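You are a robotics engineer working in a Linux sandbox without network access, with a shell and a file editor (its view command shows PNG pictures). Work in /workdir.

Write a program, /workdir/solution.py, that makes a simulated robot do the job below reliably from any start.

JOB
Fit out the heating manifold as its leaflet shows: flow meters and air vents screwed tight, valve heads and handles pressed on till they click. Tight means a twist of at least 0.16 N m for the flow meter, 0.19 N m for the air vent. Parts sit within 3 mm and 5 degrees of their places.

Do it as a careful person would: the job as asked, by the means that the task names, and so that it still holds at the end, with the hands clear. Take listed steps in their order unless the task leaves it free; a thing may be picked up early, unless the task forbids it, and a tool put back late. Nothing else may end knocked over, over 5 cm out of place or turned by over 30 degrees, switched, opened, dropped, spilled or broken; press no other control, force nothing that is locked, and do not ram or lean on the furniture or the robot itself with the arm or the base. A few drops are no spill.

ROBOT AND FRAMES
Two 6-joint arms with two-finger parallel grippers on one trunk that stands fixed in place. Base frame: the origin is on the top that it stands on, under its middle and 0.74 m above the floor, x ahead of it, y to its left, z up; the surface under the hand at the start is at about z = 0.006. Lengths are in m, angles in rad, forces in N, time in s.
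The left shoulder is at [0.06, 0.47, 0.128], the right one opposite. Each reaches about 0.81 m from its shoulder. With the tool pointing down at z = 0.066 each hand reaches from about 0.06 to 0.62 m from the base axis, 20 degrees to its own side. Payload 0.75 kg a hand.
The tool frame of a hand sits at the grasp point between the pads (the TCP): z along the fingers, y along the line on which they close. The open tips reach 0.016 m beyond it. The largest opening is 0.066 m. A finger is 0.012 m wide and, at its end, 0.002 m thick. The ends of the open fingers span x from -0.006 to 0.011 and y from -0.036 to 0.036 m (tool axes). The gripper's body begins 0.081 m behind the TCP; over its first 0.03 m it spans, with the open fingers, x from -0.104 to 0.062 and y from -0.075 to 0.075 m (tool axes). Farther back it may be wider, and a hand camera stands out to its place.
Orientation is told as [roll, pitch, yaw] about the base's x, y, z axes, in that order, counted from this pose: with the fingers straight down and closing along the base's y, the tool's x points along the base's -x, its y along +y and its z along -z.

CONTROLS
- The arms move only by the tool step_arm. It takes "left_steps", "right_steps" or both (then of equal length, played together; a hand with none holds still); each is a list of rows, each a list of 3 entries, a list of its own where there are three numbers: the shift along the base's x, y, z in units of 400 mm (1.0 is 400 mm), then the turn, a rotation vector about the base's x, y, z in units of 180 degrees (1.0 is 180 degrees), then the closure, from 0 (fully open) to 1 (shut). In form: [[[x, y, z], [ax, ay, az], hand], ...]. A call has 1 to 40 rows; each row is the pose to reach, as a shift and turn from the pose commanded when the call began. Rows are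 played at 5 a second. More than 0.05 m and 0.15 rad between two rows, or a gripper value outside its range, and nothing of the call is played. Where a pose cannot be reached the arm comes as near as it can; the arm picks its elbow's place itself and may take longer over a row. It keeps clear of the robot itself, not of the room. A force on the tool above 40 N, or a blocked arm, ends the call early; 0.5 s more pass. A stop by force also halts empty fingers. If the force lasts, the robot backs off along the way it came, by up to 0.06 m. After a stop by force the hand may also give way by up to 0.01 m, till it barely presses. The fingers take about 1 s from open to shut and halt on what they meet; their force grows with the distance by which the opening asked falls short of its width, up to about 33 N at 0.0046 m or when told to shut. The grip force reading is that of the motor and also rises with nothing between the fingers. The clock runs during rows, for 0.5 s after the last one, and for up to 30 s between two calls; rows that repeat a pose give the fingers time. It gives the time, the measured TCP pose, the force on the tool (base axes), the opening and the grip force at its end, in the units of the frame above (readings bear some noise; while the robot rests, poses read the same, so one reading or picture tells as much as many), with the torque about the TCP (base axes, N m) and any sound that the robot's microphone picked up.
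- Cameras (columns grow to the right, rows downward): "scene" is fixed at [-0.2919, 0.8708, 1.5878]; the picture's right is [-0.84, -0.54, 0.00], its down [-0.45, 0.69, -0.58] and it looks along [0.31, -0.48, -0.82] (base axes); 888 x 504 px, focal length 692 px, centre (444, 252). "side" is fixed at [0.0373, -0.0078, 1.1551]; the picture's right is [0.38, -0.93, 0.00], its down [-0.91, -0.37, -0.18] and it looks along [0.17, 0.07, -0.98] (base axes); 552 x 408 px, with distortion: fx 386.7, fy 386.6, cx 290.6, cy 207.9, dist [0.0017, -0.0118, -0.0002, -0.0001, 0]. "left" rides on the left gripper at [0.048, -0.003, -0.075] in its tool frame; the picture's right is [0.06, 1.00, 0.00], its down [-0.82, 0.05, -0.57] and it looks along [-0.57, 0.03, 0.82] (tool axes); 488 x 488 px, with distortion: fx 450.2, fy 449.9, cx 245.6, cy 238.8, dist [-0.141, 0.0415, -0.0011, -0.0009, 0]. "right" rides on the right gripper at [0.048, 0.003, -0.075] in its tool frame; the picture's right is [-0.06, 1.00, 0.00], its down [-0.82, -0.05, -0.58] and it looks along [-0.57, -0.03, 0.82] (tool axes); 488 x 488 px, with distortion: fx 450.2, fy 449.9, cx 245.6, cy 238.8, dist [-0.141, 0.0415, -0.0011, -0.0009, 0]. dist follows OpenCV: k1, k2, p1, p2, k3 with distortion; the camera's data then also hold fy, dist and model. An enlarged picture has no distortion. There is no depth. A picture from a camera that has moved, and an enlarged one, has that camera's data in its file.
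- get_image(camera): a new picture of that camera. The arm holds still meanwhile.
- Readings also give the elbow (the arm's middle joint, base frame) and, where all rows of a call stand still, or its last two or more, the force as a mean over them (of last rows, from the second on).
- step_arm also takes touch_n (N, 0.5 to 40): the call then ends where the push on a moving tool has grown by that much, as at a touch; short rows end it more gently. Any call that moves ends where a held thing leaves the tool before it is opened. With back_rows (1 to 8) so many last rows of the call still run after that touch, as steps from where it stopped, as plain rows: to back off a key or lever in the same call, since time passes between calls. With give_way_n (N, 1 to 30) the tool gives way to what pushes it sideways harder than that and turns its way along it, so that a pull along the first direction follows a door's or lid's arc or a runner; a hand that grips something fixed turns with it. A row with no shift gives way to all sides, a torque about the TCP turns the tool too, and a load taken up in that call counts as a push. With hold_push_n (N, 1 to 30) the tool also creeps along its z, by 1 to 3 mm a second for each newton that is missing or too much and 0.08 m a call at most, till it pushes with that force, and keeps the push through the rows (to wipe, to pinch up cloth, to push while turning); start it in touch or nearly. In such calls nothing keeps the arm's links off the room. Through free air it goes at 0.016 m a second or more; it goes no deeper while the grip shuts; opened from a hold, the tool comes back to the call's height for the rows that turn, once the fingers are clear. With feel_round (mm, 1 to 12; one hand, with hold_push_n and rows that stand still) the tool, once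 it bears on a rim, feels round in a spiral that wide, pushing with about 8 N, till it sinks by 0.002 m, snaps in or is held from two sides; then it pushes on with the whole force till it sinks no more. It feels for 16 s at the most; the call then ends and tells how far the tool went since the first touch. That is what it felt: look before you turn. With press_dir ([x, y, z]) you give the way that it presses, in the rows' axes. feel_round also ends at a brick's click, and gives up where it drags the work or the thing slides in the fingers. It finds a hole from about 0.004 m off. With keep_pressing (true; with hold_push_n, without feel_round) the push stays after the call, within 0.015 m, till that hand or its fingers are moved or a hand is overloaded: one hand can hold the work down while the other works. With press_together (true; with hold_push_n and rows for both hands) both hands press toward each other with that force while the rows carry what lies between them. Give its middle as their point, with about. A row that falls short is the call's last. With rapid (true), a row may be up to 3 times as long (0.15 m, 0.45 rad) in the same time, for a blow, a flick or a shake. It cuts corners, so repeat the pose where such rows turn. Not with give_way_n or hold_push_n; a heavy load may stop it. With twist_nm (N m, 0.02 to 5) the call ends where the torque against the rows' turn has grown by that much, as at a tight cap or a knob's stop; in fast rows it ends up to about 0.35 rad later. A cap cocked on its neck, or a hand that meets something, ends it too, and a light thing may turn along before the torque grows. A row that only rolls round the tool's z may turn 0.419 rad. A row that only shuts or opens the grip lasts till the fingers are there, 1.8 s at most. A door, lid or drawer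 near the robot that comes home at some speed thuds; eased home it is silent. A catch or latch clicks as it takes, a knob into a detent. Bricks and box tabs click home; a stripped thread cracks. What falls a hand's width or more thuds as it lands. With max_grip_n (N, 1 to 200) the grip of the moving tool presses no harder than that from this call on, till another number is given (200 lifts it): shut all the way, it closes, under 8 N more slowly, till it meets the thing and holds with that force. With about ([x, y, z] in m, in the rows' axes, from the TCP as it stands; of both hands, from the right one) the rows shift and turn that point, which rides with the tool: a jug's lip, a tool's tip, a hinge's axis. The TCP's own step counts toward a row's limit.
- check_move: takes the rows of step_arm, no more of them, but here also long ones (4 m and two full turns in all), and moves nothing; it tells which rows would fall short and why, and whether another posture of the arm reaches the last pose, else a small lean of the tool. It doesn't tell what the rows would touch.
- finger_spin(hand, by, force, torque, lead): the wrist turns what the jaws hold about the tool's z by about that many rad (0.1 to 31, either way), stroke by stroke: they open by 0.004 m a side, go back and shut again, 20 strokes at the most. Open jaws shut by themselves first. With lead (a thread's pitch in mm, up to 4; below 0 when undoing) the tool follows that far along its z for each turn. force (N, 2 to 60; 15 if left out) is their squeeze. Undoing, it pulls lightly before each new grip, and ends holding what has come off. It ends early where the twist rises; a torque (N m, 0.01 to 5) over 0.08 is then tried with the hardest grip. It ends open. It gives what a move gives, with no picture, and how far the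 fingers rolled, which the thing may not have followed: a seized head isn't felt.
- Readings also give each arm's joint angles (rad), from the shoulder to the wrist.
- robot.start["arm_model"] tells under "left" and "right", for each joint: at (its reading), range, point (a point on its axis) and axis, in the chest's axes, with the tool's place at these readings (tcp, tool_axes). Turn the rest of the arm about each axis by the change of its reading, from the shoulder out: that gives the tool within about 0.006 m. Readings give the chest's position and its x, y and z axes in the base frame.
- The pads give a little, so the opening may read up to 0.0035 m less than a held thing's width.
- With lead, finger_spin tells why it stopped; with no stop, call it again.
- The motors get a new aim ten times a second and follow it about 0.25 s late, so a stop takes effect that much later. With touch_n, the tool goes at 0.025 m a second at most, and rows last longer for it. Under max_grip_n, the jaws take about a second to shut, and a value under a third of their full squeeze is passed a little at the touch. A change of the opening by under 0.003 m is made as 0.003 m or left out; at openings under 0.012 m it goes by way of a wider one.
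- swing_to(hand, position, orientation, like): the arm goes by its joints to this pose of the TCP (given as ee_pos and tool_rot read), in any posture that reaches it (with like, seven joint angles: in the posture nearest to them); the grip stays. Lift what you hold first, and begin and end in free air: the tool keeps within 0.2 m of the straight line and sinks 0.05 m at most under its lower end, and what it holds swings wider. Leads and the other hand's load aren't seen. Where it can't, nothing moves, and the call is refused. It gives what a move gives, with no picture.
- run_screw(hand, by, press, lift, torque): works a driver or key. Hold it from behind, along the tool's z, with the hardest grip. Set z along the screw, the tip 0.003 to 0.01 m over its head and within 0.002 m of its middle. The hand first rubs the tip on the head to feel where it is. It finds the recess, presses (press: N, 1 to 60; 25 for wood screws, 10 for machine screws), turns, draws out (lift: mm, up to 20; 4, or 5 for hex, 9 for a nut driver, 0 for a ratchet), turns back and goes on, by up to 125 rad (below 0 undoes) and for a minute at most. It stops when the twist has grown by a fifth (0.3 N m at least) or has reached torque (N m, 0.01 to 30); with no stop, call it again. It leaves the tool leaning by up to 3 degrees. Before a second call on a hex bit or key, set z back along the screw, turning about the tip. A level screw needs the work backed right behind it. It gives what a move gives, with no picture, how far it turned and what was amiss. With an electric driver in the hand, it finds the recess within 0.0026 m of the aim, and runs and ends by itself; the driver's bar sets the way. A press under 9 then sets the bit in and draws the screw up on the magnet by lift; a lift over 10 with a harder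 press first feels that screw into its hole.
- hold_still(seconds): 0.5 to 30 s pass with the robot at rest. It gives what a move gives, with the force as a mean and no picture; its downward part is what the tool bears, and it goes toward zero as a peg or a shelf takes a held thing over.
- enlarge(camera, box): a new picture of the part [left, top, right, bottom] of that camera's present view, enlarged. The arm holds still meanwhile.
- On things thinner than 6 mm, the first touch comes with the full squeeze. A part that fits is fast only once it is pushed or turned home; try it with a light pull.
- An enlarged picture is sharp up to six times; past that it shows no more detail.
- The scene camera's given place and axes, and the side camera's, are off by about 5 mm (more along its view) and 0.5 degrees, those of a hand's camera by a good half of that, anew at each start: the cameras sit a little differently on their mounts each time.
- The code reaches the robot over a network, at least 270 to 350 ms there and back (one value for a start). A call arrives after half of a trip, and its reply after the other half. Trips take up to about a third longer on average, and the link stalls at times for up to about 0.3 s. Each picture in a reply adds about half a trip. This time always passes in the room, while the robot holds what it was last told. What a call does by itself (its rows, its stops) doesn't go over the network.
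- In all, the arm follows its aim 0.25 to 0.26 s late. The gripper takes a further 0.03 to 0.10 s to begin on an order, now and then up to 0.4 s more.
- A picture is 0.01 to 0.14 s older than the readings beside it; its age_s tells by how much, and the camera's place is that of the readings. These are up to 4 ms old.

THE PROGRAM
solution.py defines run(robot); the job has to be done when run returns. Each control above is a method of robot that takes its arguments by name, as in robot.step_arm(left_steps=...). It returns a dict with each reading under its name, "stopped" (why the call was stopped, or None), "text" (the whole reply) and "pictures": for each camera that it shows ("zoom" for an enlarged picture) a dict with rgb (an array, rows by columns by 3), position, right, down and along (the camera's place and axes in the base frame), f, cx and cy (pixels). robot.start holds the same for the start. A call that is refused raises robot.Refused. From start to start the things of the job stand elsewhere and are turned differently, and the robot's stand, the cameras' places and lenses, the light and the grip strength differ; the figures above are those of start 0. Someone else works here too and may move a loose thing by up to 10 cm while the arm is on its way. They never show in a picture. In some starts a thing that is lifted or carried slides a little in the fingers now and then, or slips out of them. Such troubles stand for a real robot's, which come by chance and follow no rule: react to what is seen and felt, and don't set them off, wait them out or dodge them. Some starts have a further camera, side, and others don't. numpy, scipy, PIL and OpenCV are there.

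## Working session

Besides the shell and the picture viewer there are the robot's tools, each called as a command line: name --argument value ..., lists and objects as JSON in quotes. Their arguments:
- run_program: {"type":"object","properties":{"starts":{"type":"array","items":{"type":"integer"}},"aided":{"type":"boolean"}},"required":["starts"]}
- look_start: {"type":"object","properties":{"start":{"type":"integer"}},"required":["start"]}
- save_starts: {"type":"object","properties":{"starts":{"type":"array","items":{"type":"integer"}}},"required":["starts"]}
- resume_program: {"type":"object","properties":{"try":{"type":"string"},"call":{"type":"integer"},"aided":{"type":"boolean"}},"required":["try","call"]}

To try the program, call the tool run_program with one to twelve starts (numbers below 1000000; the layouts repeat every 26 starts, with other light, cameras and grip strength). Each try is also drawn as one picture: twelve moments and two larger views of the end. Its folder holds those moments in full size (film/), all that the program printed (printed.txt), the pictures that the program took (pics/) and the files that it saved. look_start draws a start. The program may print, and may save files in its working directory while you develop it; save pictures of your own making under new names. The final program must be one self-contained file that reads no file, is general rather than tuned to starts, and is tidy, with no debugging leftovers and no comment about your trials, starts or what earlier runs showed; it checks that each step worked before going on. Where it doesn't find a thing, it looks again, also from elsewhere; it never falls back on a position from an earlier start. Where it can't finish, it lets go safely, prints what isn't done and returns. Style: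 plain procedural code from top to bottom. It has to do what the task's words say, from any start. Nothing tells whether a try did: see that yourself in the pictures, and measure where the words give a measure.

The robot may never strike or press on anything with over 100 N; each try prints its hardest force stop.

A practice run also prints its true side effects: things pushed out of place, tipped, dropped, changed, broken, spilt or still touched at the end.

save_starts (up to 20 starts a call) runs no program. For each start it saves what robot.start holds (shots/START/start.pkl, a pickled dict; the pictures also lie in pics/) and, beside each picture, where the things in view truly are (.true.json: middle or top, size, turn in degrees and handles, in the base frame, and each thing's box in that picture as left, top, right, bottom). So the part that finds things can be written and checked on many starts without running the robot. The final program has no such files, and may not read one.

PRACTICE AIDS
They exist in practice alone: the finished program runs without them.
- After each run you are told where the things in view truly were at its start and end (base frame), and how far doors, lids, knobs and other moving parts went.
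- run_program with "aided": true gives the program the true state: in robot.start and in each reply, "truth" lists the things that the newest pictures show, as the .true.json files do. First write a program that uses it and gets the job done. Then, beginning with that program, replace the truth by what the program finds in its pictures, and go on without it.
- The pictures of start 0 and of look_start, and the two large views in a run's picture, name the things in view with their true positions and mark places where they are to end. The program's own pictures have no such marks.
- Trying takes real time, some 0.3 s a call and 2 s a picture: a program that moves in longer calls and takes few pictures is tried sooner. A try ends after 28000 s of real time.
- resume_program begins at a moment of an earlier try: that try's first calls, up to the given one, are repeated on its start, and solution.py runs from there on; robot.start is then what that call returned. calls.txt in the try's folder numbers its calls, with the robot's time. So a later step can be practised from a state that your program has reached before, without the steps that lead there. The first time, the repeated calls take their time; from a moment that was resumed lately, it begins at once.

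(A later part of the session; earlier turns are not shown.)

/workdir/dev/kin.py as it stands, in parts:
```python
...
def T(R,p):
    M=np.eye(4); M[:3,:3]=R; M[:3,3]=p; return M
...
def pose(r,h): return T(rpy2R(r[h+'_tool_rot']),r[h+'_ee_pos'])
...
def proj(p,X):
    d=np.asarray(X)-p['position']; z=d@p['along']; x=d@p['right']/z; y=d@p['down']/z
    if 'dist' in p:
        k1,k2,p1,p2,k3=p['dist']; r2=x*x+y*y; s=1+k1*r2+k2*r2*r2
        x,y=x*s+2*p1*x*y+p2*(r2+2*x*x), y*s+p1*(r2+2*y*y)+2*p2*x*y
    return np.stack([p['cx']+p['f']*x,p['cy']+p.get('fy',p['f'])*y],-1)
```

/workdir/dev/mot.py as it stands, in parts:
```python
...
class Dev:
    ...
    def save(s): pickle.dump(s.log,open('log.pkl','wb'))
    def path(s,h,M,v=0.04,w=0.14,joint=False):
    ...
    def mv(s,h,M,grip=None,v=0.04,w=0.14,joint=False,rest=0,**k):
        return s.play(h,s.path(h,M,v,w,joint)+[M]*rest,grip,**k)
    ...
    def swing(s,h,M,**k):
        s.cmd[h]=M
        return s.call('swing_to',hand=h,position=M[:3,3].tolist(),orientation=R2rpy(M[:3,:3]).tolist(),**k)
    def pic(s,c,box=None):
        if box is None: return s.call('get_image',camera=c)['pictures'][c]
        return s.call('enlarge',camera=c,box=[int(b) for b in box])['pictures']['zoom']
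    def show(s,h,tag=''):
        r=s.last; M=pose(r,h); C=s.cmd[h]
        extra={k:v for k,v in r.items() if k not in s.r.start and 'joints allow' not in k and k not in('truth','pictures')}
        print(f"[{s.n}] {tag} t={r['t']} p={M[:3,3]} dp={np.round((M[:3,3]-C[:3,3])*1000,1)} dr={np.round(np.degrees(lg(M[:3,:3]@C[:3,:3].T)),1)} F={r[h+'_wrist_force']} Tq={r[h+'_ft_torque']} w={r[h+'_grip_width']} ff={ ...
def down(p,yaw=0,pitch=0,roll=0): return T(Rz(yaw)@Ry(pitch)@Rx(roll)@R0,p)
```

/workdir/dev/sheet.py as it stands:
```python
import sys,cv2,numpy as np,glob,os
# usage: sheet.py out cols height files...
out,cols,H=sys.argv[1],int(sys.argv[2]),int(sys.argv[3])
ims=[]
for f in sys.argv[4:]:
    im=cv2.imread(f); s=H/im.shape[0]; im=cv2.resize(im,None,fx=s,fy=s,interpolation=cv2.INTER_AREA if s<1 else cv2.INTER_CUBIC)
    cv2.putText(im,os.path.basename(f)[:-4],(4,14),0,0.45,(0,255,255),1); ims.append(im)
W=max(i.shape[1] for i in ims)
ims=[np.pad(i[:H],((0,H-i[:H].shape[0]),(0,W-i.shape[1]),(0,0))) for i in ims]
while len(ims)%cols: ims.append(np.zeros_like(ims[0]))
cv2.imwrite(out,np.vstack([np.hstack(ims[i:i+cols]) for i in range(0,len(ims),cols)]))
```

View /workdir/tmp/a.png

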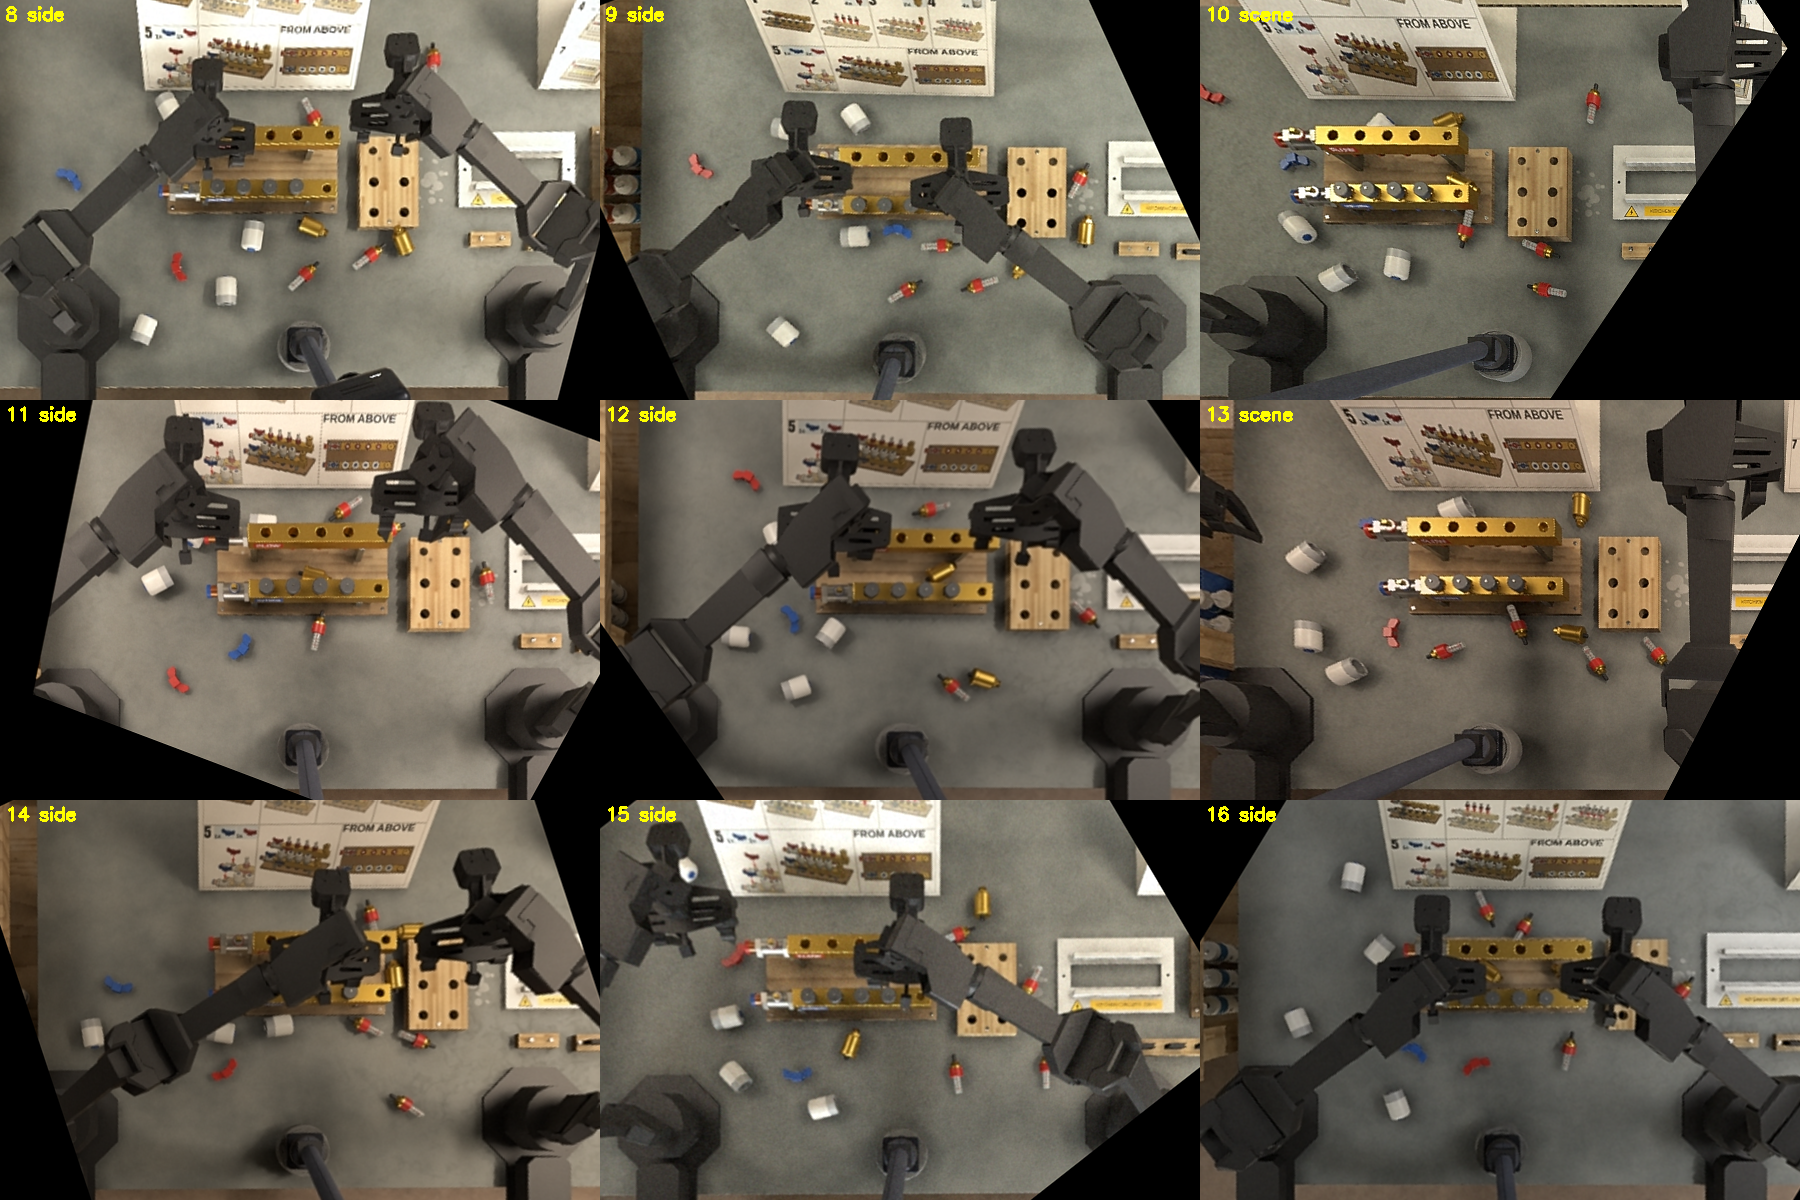

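View /workdir/tmp/b.png

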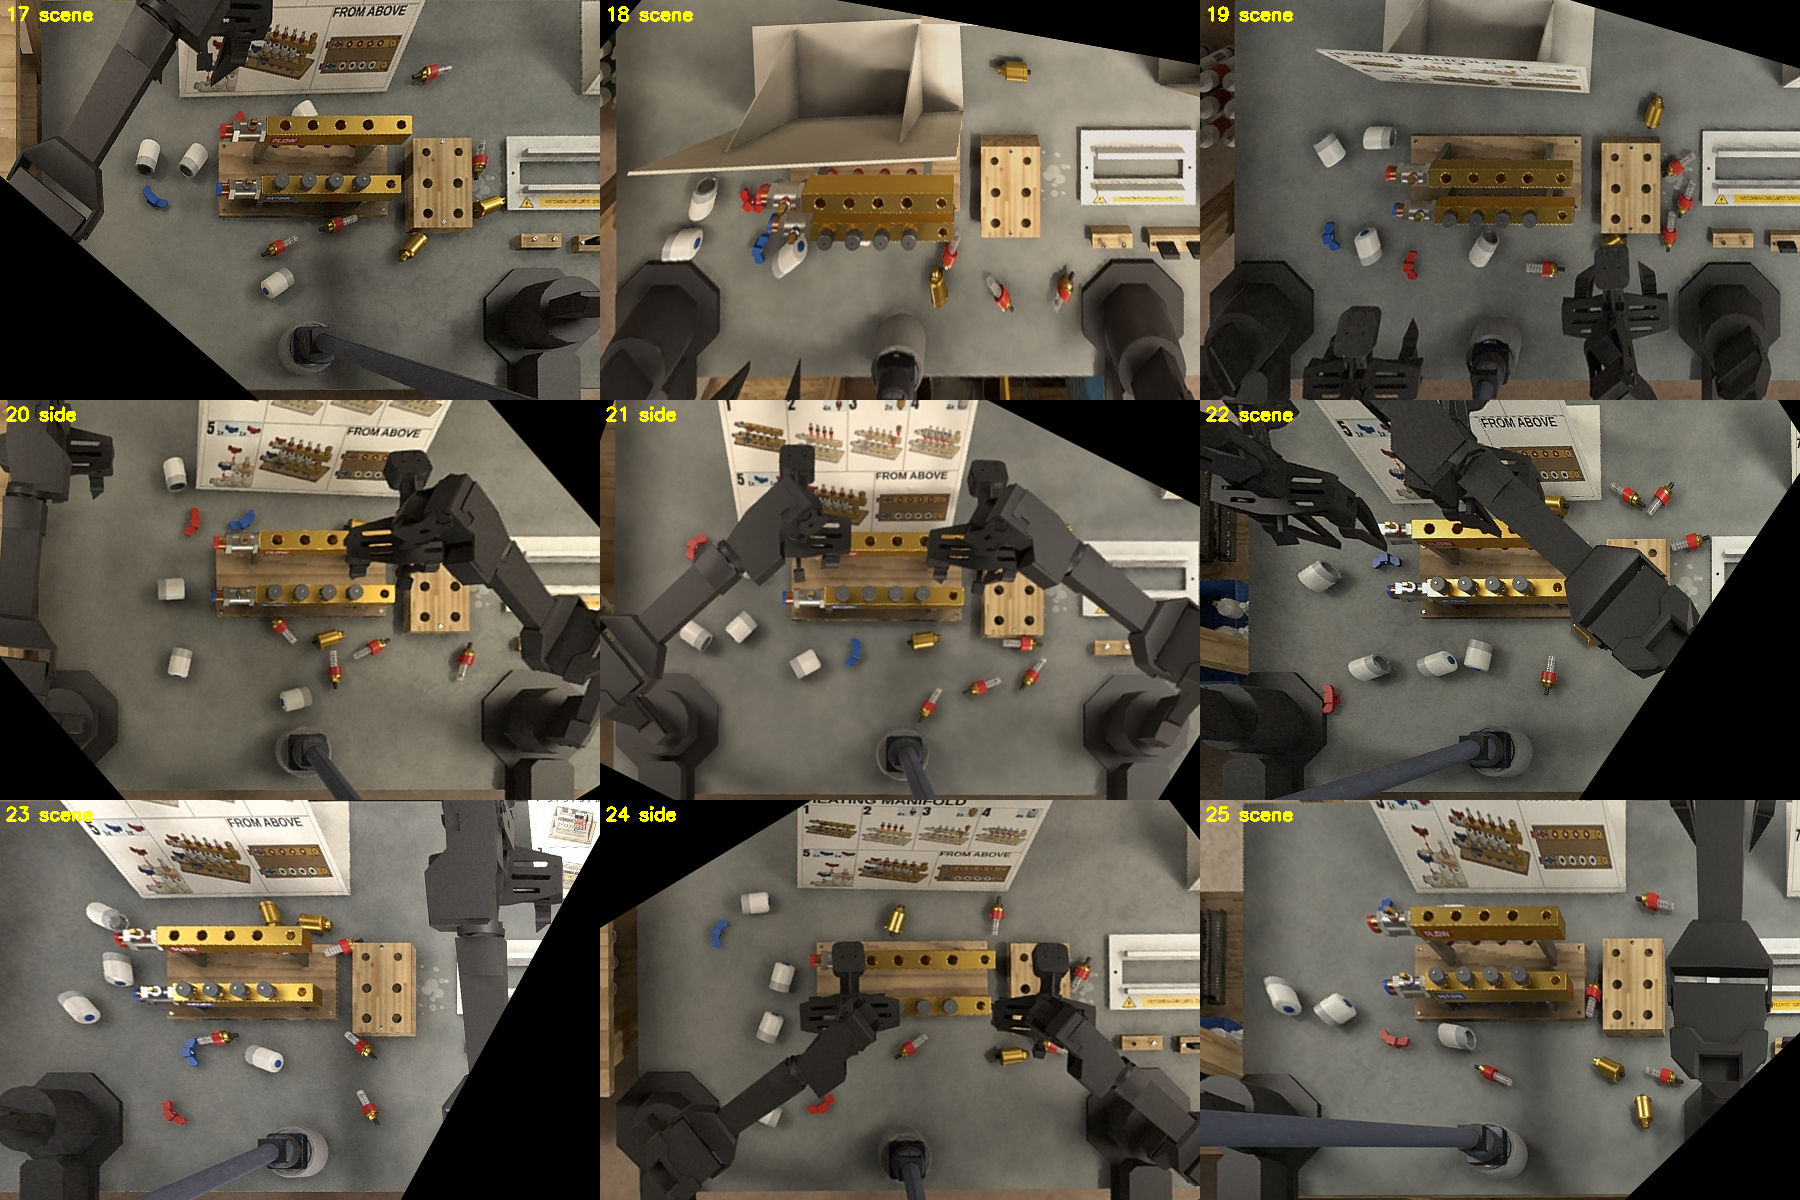

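```bash
cd /workdir; cat >> dev/mot.py <<'E'
def zoom_on(D,c,X,rad,p=None):
    p=p or D.r.start['pictures'][c]; H,W=p['rgb'].shape[:2]
    u=proj(p,np.array(X,float)); z=(np.array(X)-p['position'])@p['along']; r=rad*p['f']/z
    a=min(r*W/H,W/2); r=min(r,H/2); u=np.clip(u,[a,r],[W-a,H-r])
    return D.pic(c,[u[0]-a,u[1]-r,u[0]+a,u[1]+r])
E
cat > solution.py <<'E'
import sys; sys.path.insert(0,'/workdir/dev')
from mot import *
def run(robot):
    D=Dev(robot)
    P=robot.start['pictures']
    D.swing('left',down([0.25,0.62,0.30]))
    D.swing('right',down([0.25,-0.55,0.30]))
    ym={18:0.05,1:0.1,15:0.1,21:0.05,3:0.1,13:0.0,20:0.0}
    s=[k for k in ym if abs(pickle.load(open(f'/workdir/shots/{k}/start.pkl','rb'))['pictures']['scene']['position']-P['scene']['position']).max()<0.01][0]
    y=ym[s]
    for c in ('scene','side'):
        D.pic(c)
        zoom_on(D,c,[0.35,y-0.05,0.06],0.2)
        zoom_on(D,c,[0.35,y+0.1,0.07],0.09)
        zoom_on(D,c,[0.35,y-0.08,0.07],0.09)
        zoom_on(D,c,[0.33,y-0.27,0.03],0.1)
    if s==18:
        D.swing('left',down([0.06,0.72,0.30],yaw=1.57)) if 0 else None
        cam=P['side']['position']; p=np.array([0.25,-0.15,0.30])
        d=p+[0,0,0.07]-cam; a=np.arctan2(d[1],d[0])
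        for yaw,g in ((a+np.pi/2,0),(a+np.pi,0),(a+np.pi,1),(a+np.pi,0.5)):
            D.mv('right',down(p,yaw=yaw),grip=g,rest=5); D.show('right')
            zoom_on(D,'side',p+[0,0,0.1],0.16)
            zoom_on(D,'side',p+[0,0,0.04],0.07)
            D.pic('right')
    D.save()
E
python3 - <<'E'
import pickle
for s in (18,15,21):
    print(pickle.load(open(f'/workdir/shots/{s}/start.pkl','rb'))['pictures']['side']['along'])
E
```

```text
[ 0.208  -0.9424 -0.2619]
[ 0.1786  0.1405 -0.9738]
[ 0.1796 -0.0903 -0.9796]
```

run_program --starts '[18,1,15,13]'

```text
start 18: the program ran to its end; ended at 29 s after 28 calls; force stops 0; side effects: none; picture: runs/006_start18/film.png
truly, at the start (base frame, m): flow meter middle [0.114, -0.329, 0.013], turned 152.0 degrees; flow meter middle [0.104, -0.202, 0.013], turned 38.0 degrees; flow meter middle [0.189, -0.101, 0.013], turned 66.0 degrees; flow meter middle [0.25, -0.067, 0.013], turned -163.0 degrees; air vent middle [0.128, -0.076, 0.016], turned 92.0 degrees; air vent middle [0.555, -0.228, 0.017], turned -2.0 degrees; valve head middle [0.246, 0.077, 0.02], turned 81.0 degrees; valve head middle [0.216, 0.426, 0.02], turned 94.0 degrees; valve head middle [0.306, 0.387, 0.02], turned -13.0 degrees; valve head middle [0.195, 0.214, 0.02], turned 130.0 degrees; valve handle middle [0.287, 0.3, 0.008], turned 48.0 degrees; valve handle middle [0.193, 0.282, 0.008], turned -11.0 degrees; manifold leaflet middle [0.551, 0.087, 0.133], turned -87.0 degrees; consumer unit cover middle [0.355, -0.48, 0.013], turned -90.0 degrees; cable grommet middle [0.21, -0.53, 0.023], turned -90.0 degrees
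truly, at the end (base frame, m): flow meter middle [0.114, -0.329, 0.013], turned 152.0 degrees; flow meter middle [0.104, -0.202, 0.013], turned 38.0 degrees; flow meter middle [0.189, -0.101, 0.013], turned 66.0 degrees; flow meter middle [0.25, -0.067, 0.013], turned -163.0 degrees; air vent middle [0.128, -0.076, 0.016], turned 92.0 degrees; air vent middle [0.555, -0.228, 0.017], turned -2.0 degrees; valve head middle [0.246, 0.077, 0.02], turned 81.0 degrees; valve head middle [0.216, 0.426, 0.02], turned 94.0 degrees; valve head middle [0.306, 0.387, 0.02], turned -13.0 degrees; valve head middle [0.195, 0.214, 0.02], turned 130.0 degrees; valve handle middle [0.287, 0.3, 0.008], turned 48.0 degrees; valve handle middle [0.193, 0.282, 0.008], turned -11.0 degrees; manifold leaflet middle [0.551, 0.087, 0.133], turned -87.0 degrees
[13]  t=13.7 p=[ 0.252  -0.1505  0.2933] dp=[ 2.  -0.5 -6.7] dr=[-1.2  0.7 -0. ] F=[-1.9, -4.1, -3.3] Tq=[-0.05, 0.03, 0.07] w=0.0661 ff=0.1 {'left_mean force': [2.47, 1.08, 1.74], 'right_mean force': [-1.94, -3.92, -3.23]}
[17]  t=19.3 p=[ 0.2514 -0.1493  0.2933] dp=[ 1.4  0.7 -6.7] dr=[-1.   0.5 -0.5] F=[-0.1, 0.3, -0.1] Tq=[0.0, 0.01, -0.06] w=0.0661 ff=0.1 {'left_mean force': [1.83, 0.47, 1.45], 'right_mean force': [0.72, 1.19, 1.01]}
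[21]  t=23.5 p=[ 0.2513 -0.1494  0.2932] dp=[ 1.3  0.6 -6.8] dr=[-1.2  0.4 -0.5] F=[1.2, 1.1, 0.4] Tq=[0.05, 0.01, -0.06] w=0.0 ff=25.4 {'left_mean force': [1.7, 0.73, 0.92], 'right_mean force': [0.53, 0.9, 0.63]}
[25]  t=27.5 p=[ 0.2512 -0.1494  0.2932] dp=[ 1.2  0.6 -6.8] dr=[-1.2  0.4 -0.5] F=[0.7, 0.8, 0.8] Tq=[0.03, 0.0, -0.08] w=0.0331 ff=0.2 {'left_mean force': [1.33, 0.63, 0.88], 'right_mean force': [0.58, 1.12, 0.52]}

start 1: the program ran to its end; ended at 10 s after 12 calls; force stops 0; side effects: none; picture: runs/006_start1/film.png
truly, at the start (base frame, m): flow meter middle [0.177, -0.243, 0.013], turned -125.0 degrees; flow meter middle [0.212, 0.035, 0.013], turned 89.0 degrees; flow meter middle [0.096, 0.04, 0.013], turned -123.0 degrees; flow meter middle [0.314, -0.262, 0.013], turned -125.0 degrees; air vent middle [0.384, -0.089, 0.016], turned -72.0 degrees; air vent middle [0.479, 0.039, 0.017], turned 170.0 degrees; valve head middle [0.156, 0.14, 0.02], turned 83.0 degrees; valve head middle [0.47, 0.206, 0.02], turned -44.0 degrees; valve head middle [0.179, 0.361, 0.02], turned -1.0 degrees; valve head middle [0.338, 0.351, 0.02], turned 167.0 degrees; valve handle middle [0.075, 0.333, 0.008], turned 93.0 degrees; valve handle middle [0.34, 0.421, 0.008], turned 146.0 degrees; cover screw middle [0.215, -0.355, 0.016], turned -90.0 degrees; manifold leaflet middle [0.614, 0.105, 0.133], turned -90.0 degrees; cover screw middle [0.215, -0.395, 0.016], turned -90.0 degrees; consumer unit cover middle [0.355, -0.43, 0.013], turned -90.0 degrees
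truly, at the end (base frame, m): flow meter middle [0.177, -0.243, 0.013], turned -125.0 degrees; flow meter middle [0.212, 0.035, 0.013], turned 89.0 degrees; flow meter middle [0.096, 0.04, 0.013], turned -123.0 degrees; flow meter middle [0.314, -0.262, 0.013], turned -125.0 degrees; air vent middle [0.384, -0.089, 0.016], turned -72.0 degrees; air vent middle [0.479, 0.039, 0.017], turned 170.0 degrees; valve head middle [0.156, 0.14, 0.02], turned 83.0 degrees; valve head middle [0.47, 0.206, 0.02], turned -44.0 degrees; valve head middle [0.179, 0.361, 0.02], turned -1.0 degrees; valve head middle [0.338, 0.351, 0.02], turned 167.0 degrees; valve handle middle [0.075, 0.333, 0.008], turned 93.0 degrees; valve handle middle [0.34, 0.421, 0.008], turned 146.0 degrees; cable grommet middle [0.21, -0.54, 0.023], turned -90.0 degrees; cable grommet middle [0.21, -0.48, 0.023], turned -90.0 degrees; consumer unit cover middle [0.355, -0.43, 0.013], turned -90.0 degrees; corner glue block middle [0.44, 0.985, 0.153], turned -81.0 degrees

start 15: the program ran to its end; ended at 11 s after 12 calls; force stops 0; side effects: none; picture: runs/006_start15/film.png
truly, at the start (base frame, m): flow meter middle [0.437, -0.112, 0.013], turned 112.0 degrees; flow meter middle [0.337, -0.26, 0.013], turned -28.0 degrees; flow meter middle [0.169, -0.288, 0.013], turned -179.0 degrees; flow meter middle [0.16, -0.109, 0.013], turned -172.0 degrees; air vent middle [0.219, 0.1, 0.017], turned -107.0 degrees; air vent middle [0.497, -0.163, 0.017], turned -87.0 degrees; valve head middle [0.275, 0.344, 0.02], turned 103.0 degrees; valve head middle [0.157, 0.331, 0.02], turned -138.0 degrees; valve head middle [0.576, 0.435, 0.02], turned 47.0 degrees; valve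 head middle [0.094, 0.157, 0.02], turned -76.0 degrees; valve handle middle [0.399, 0.334, 0.008], turned 135.0 degrees; valve handle middle [0.161, 0.21, 0.008], turned 94.0 degrees; manifold leaflet middle [0.617, 0.131, 0.133], turned -90.0 degrees; cover screw middle [0.215, -0.355, 0.016], turned -90.0 degrees; cover screw middle [0.215, -0.395, 0.016], turned -90.0 degrees
truly, at the end (base frame, m): flow meter middle [0.437, -0.112, 0.013], turned 112.0 degrees; flow meter middle [0.337, -0.26, 0.013], turned -28.0 degrees; flow meter middle [0.169, -0.288, 0.013], turned -179.0 degrees; flow meter middle [0.16, -0.109, 0.013], turned -172.0 degrees; air vent middle [0.219, 0.1, 0.017], turned -107.0 degrees; air vent middle [0.497, -0.163, 0.017], turned -87.0 degrees; valve head middle [0.275, 0.344, 0.02], turned 103.0 degrees; valve head middle [0.157, 0.331, 0.02], turned -138.0 degrees; valve head middle [0.576, 0.435, 0.02], turned 47.0 degrees; valve head middle [0.094, 0.157, 0.02], turned -76.0 degrees; valve handle middle [0.399, 0.334, 0.008], turned 135.0 degrees; valve handle middle [0.161, 0.21, 0.008], turned 94.0 degrees; cable grommet middle [0.21, -0.54, 0.023], turned -90.0 degrees; cable grommet middle [0.21, -0.6, 0.023], turned -90.0 degrees; cable grommet middle [0.21, -0.48, 0.023], turned -90.0 degrees; cover screw middle [0.215, -0.395, 0.016], turned -90.0 degrees

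start 13: the program ran to its end; ended at 9 s after 12 calls; force stops 0; side effects: none; picture: runs/006_start13/film.png
truly, at the start (base frame, m): flow meter middle [0.245, -0.049, 0.015], turned -172.0 degrees; flow meter middle [0.171, -0.202, 0.013], turned 35.0 degrees; flow meter middle [0.195, 0.097, 0.013], turned -70.0 degrees; flow meter middle [0.191, -0.323, 0.013], turned 39.0 degrees; air vent middle [0.474, -0.173, 0.017], turned 177.0 degrees; air vent middle [0.229, -0.155, 0.017], turned 135.0 degrees; valve head middle [0.218, 0.36, 0.02], turned 1.0 degrees; valve head middle [0.151, 0.288, 0.02], turned -67.0 degrees; valve head middle [0.467, 0.072, 0.02], turned -68.0 degrees; valve head middle [0.374, 0.366, 0.02], turned -52.0 degrees; valve handle middle [0.232, 0.205, 0.008], turned -1.0 degrees; valve handle middle [0.443, 0.241, 0.008], turned -112.0 degrees; consumer unit cover middle [0.355, -0.53, 0.013], turned -90.0 degrees; manifold leaflet middle [0.614, 0.005, 0.133], turned -90.0 degrees
truly, at the end (base frame, m): flow meter middle [0.245, -0.049, 0.015], turned -172.0 degrees; flow meter middle [0.171, -0.202, 0.013], turned 35.0 degrees; flow meter middle [0.195, 0.097, 0.013], turned -70.0 degrees; flow meter middle [0.191, -0.323, 0.013], turned 39.0 degrees; air vent middle [0.474, -0.173, 0.017], turned 177.0 degrees; air vent middle [0.229, -0.155, 0.017], turned 135.0 degrees; valve head middle [0.218, 0.36, 0.02], turned 1.0 degrees; valve head middle [0.151, 0.288, 0.02], turned -67.0 degrees; valve head middle [0.467, 0.072, 0.02], turned -68.0 degrees; valve head middle [0.374, 0.366, 0.02], turned -52.0 degrees; valve handle middle [0.232, 0.205, 0.008], turned -1.0 degrees; valve handle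 middle [0.443, 0.241, 0.008], turned -112.0 degrees; consumer unit cover middle [0.355, -0.53, 0.013], turned -90.0 degrees; corner glue block middle [0.44, 0.885, 0.153], turned -81.0 degrees
```

```bash
cd /workdir; cat > dev/io_.py <<'E'
import json,glob,cv2,numpy as np,pickle,os
from kin import *
np.set_printoptions(precision=4,suppress=True,linewidth=200)
def loadpic(f):
    p=json.load(open(f[:-4]+'.json'))
    for k in ('position','right','down','along','dist'):
        if k in p: p[k]=np.array(p[k],float)
    p['rgb']=cv2.imread(f)[...,::-1].copy(); p['file']=f
    return p
def runpics(run):
    "pictures of a dev run in call order, each with the state at that time"
    L=pickle.load(open(run+'/log.pkl','rb')); fs=sorted(f for f in glob.glob(run+'/pics/*.png') if not os.path.basename(f).startswith('000_'))
    es=[e for e in L if e['reply']['pictures']]
    assert len(es)==len(fs),(len(es),len(fs))
    out=[]
    for e,f in zip(es,fs):
        p=loadpic(f); p['state']=e['state']; p['cam']=e['args']['camera']; p['n']=e['n']; p['cmd']=e['cmd']; out.append(p)
    return out
def camT(p): return T(np.array([p['right'],p['down'],p['along']]).T,p['position'])
def ortho(p,M,ur,vr,res):
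    "resample picture on the plane spanned by M's first two axes; u to the right, v down"
    us=np.arange(ur[0],ur[1],res*np.sign(ur[1]-ur[0])); vs=np.arange(vr[0],vr[1],res*np.sign(vr[1]-vr[0]))
    U,V=np.meshgrid(us,vs); X=M[:3,3]+U[...,None]*M[:3,0]+V[...,None]*M[:3,1]
    uv=proj(p,X).astype('f4')
    return cv2.remap(p['rgb'],uv[...,0],uv[...,1],cv2.INTER_CUBIC)[...,::-1].copy(),us,vs
def grid(im,us,vs,step,col=(0,255,255)):
    ov=im.copy()
    for arr,ax in ((us,0),(vs,1)):
        for k in range(int(np.ceil(arr.min()/step)),int(np.floor(arr.max()/step))+1):
            i=int(np.abs(arr-k*step).argmin())
            cv2.line(ov,(i,0) if ax==0 else (0,i),(i,im.shape[0]) if ax==0 else (im.shape[1],i),col,1)
            cv2.putText(im,f'{k*step*1000:.0f}',(i+1,10) if ax==0 else (0,i-1),0,0.35,col,1); cv2.putText(ov,f'{k*step*1000:.0f}',(i+1,10) if ax==0 else (0,i-1),0,0.35,col,1)
    return cv2.addWeighted(im,0.75,ov,0.25,0)
E
cat > tmp/t.py <<'E'
import sys; sys.path.insert(0,'/workdir/dev')
from io_ import *
P=runpics('runs/006_start18')
Z=[p for p in P if p['n']>13 and p['cam']=='side']
out=[]
for i,ax in ((0,0),(2,1),(4,1)):
    p=Z[i]; M=pose(p['state'],'right'); N=M.copy(); N[:3,0]=M[:3,ax]; N[:3,1]=M[:3,2]
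    p['rgb']=(255*(p['rgb']/255.)**0.6).astype('u1')
    im,us,vs=ortho(p,N,(-0.14,0.12),(-0.26,0.04),0.0004); out.append(grid(im,us,vs,0.02))
cv2.imwrite('tmp/a.png',np.hstack(out))
E
python3 tmp/t.py; python3 dev/sheet.py tmp/b.png 3 408 $(ls runs/006_start18/pics/0*png | grep -v 000_ | head -10 | tail -9)
```

```text
(no output)
```

View /workdir/tmp/a.png

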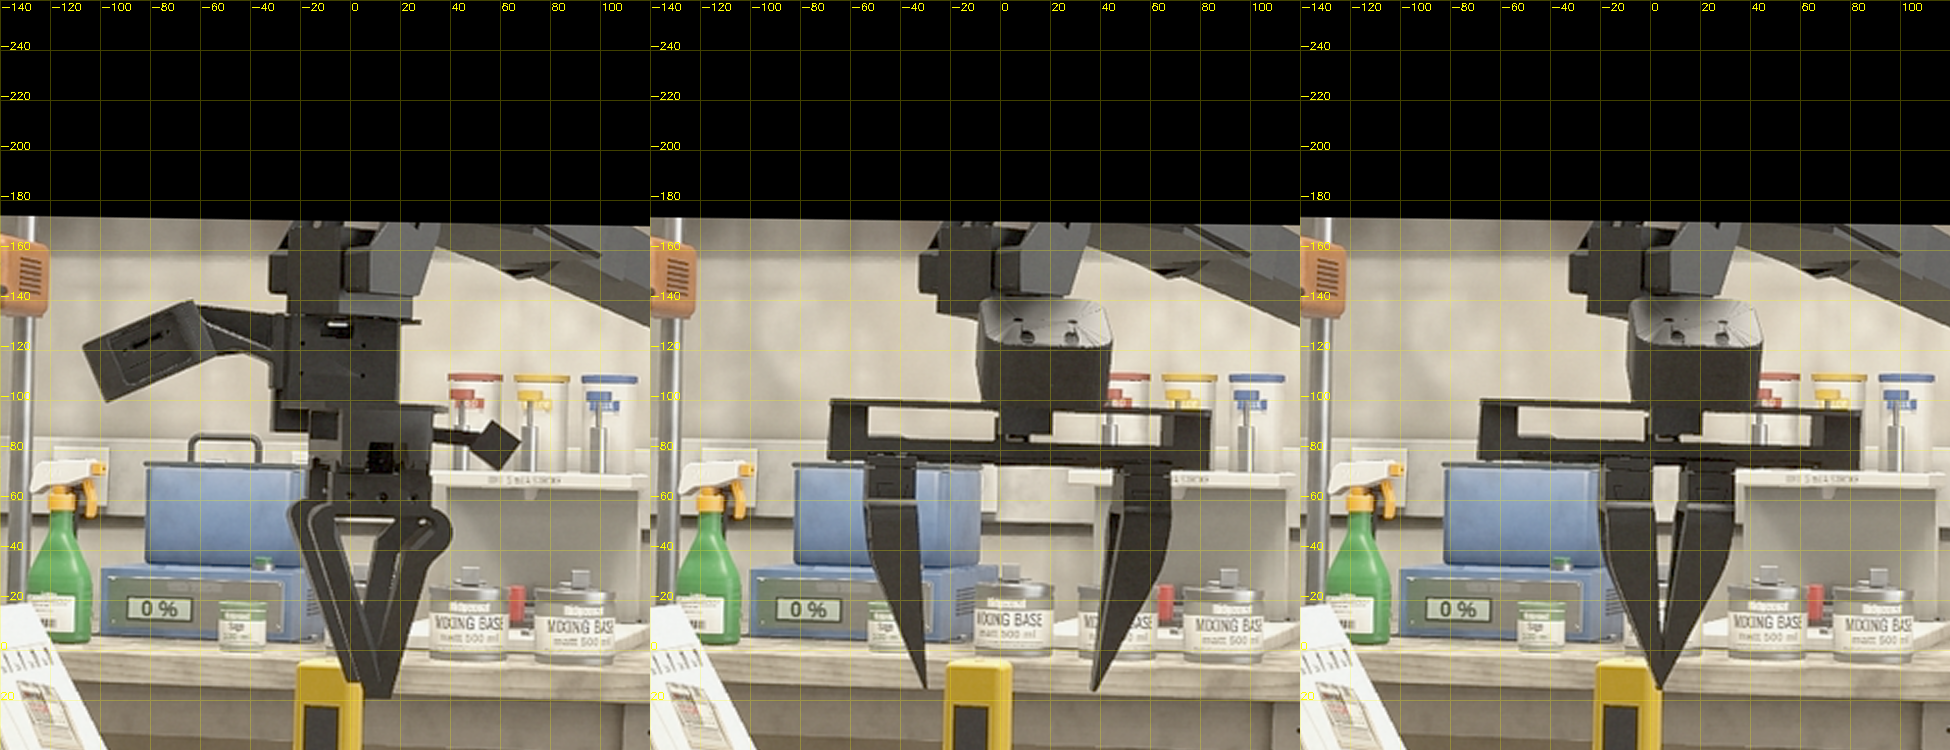

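View /workdir/tmp/b.png

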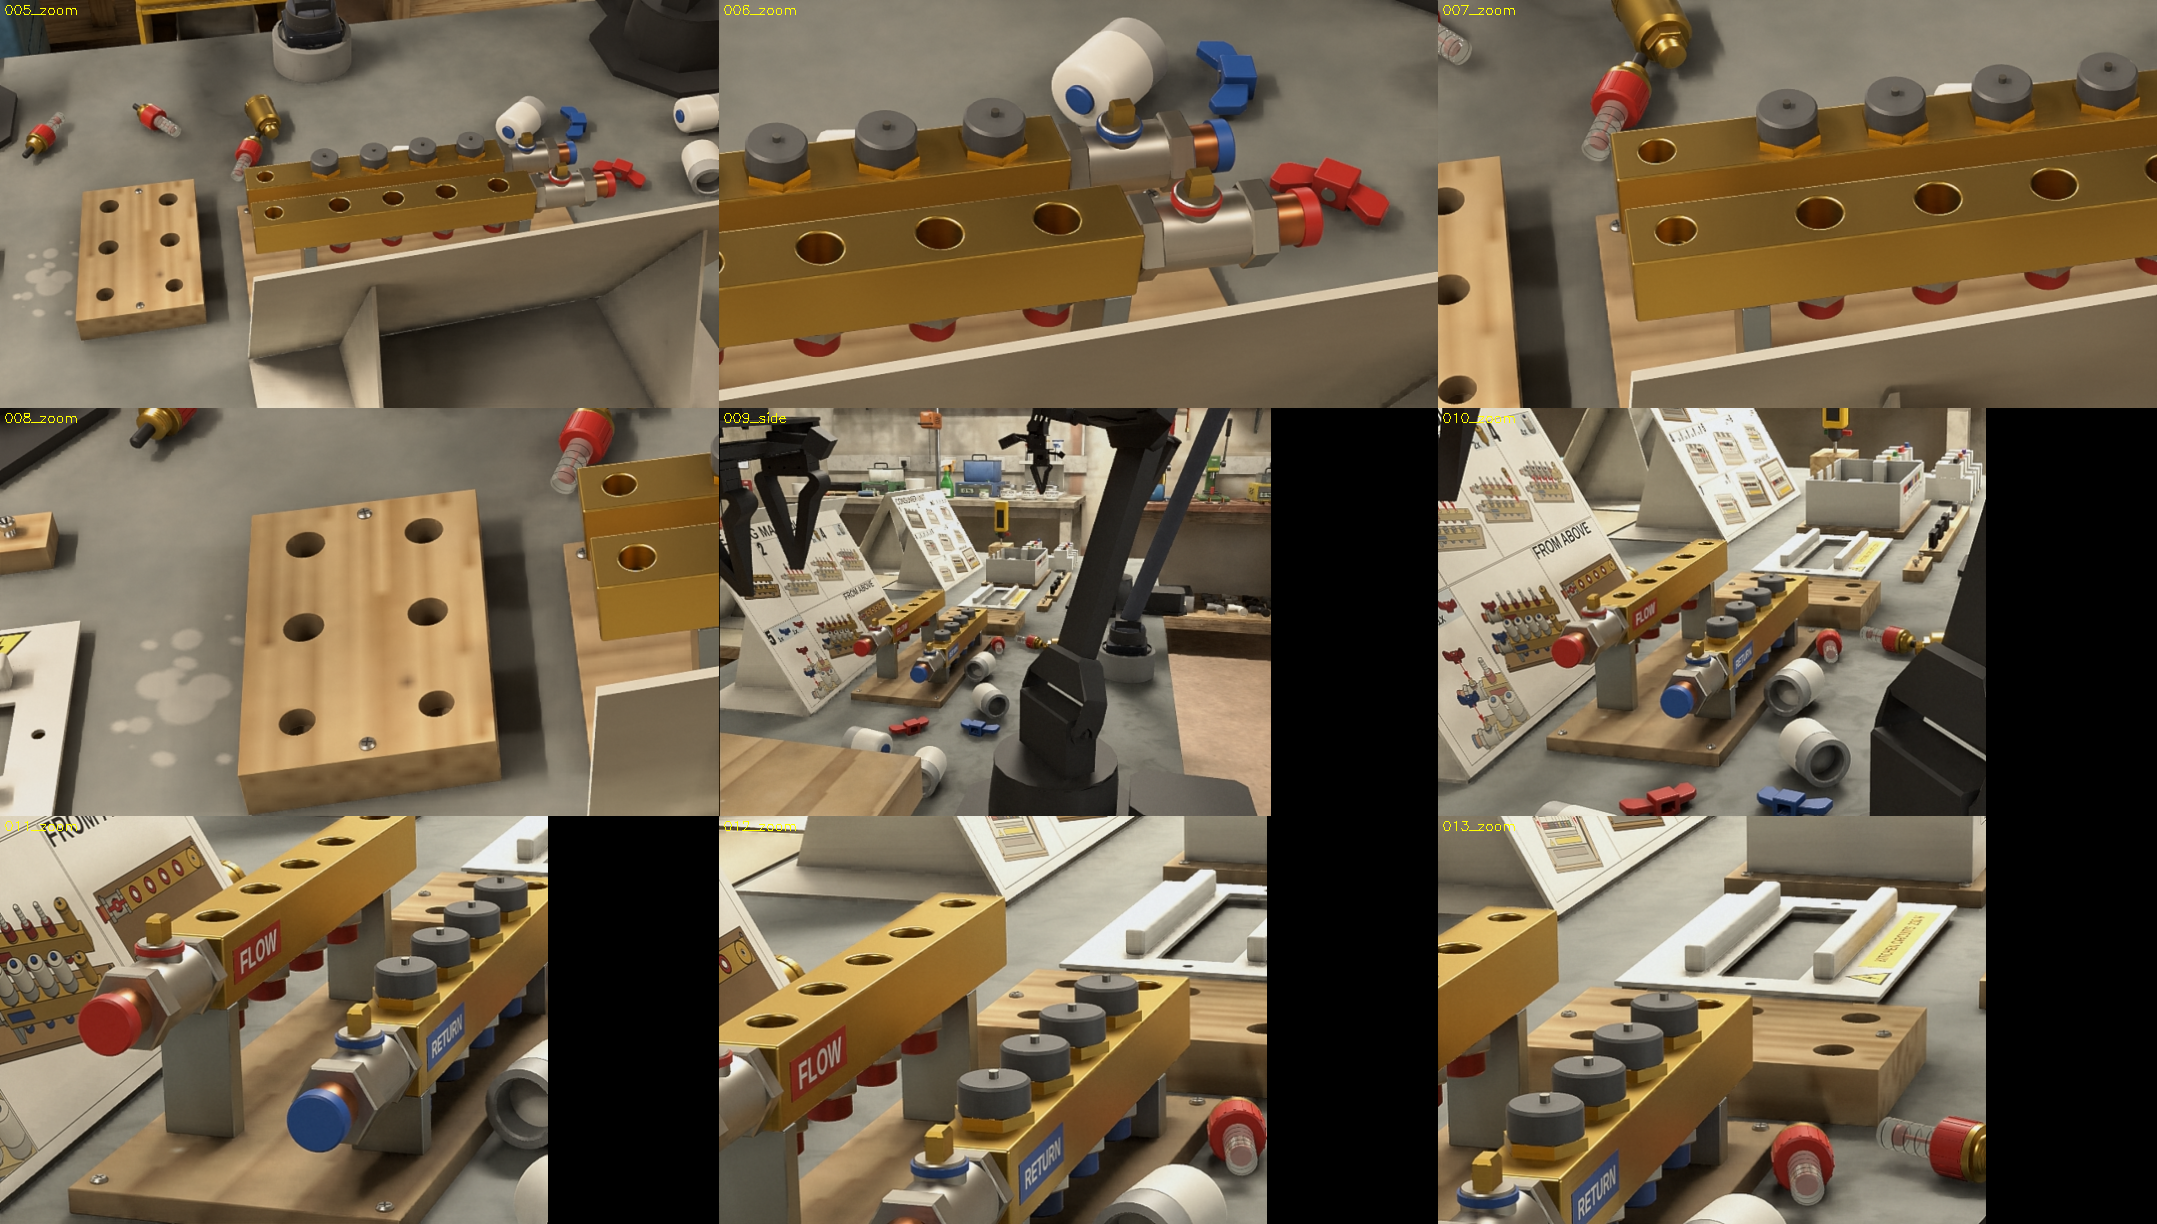

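```bash
cd /workdir; cat > tmp/t.py <<'E'
import sys; sys.path.insert(0,'/workdir/dev')
from io_ import *
def ray(p,u): 
    d=p['along']+(u[0]-p['cx'])/p['f']*p['right']+(u[1]-p['cy'])/p['f']*p['down']; return d/np.linalg.norm(d)
def tri(obs):
    A=np.zeros((3,3)); b=np.zeros(3)
    for p,u,ym in obs:
        d=ray(p,u); N=np.eye(3)-np.outer(d,d); A+=N; b+=N@(p['position']-[0,ym,0])
    return np.linalg.solve(A,b)
a=loadpic('runs/004_start1/pics/004_zoom.png'); b=loadpic('runs/006_start18/pics/005_zoom.png'); c=loadpic('runs/005_start1/pics/011_zoom.png')
k=504/408
A=[(401,87),(450,117),(499,147),(553,180),(619,221),(530,321),(318,154),(364,188),(413,221),(465,255),(347,40),(263,123)]
B=[(498,185),(446,191),(393,198),(339,205),(274,213),(265,177),(470,138),(422,144),(374,150),(324,156),(561,168),(533,138)]
for u,v in zip(A,B): print(tri([(a,u,0.1),(b,np.array(v)*k,0.05)]))
C=[(1319,626),(1450,712),(1232,710),(1357,796),(1139,793),(1265,886),(1307,561),(1543,712),(1281,977),(1040,793)]
B=[(174,285),(105,294),(170,240),(108,247),(168,200),(109,206),(205,305),(77,321),(82,192),(194,179)]
for u,v in zip(C,B): print(tri([(c,np.array(u)-[888,504],0.1),(b,np.array(v)*k,0.05)]))
E
python3 tmp/t.py
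```

```text
[0.3885 0.075  0.1016]
[0.3888 0.024  0.1018]
[ 0.389  -0.026   0.1017]
[ 0.3896 -0.0771  0.1014]
[ 0.3897 -0.1371  0.1012]
[ 0.2991 -0.1372  0.0667]
[0.2989 0.074  0.0873]
[0.2981 0.0239 0.0858]
[ 0.2986 -0.0257  0.0856]
[ 0.2992 -0.0762  0.0861]
[0.3889 0.1353 0.1142]
[0.301  0.1404 0.0785]
[ 0.3868 -0.2361  0.0212]
[ 0.387  -0.3005  0.0212]
[ 0.3247 -0.2378  0.0205]
[ 0.3246 -0.2986  0.0212]
[ 0.2646 -0.2377  0.0204]
[ 0.2641 -0.2986  0.021 ]
[ 0.4154 -0.2093  0.0191]
[ 0.4151 -0.326   0.02  ]
[ 0.2361 -0.3269  0.0203]
[ 0.2363 -0.2098  0.0205]
```

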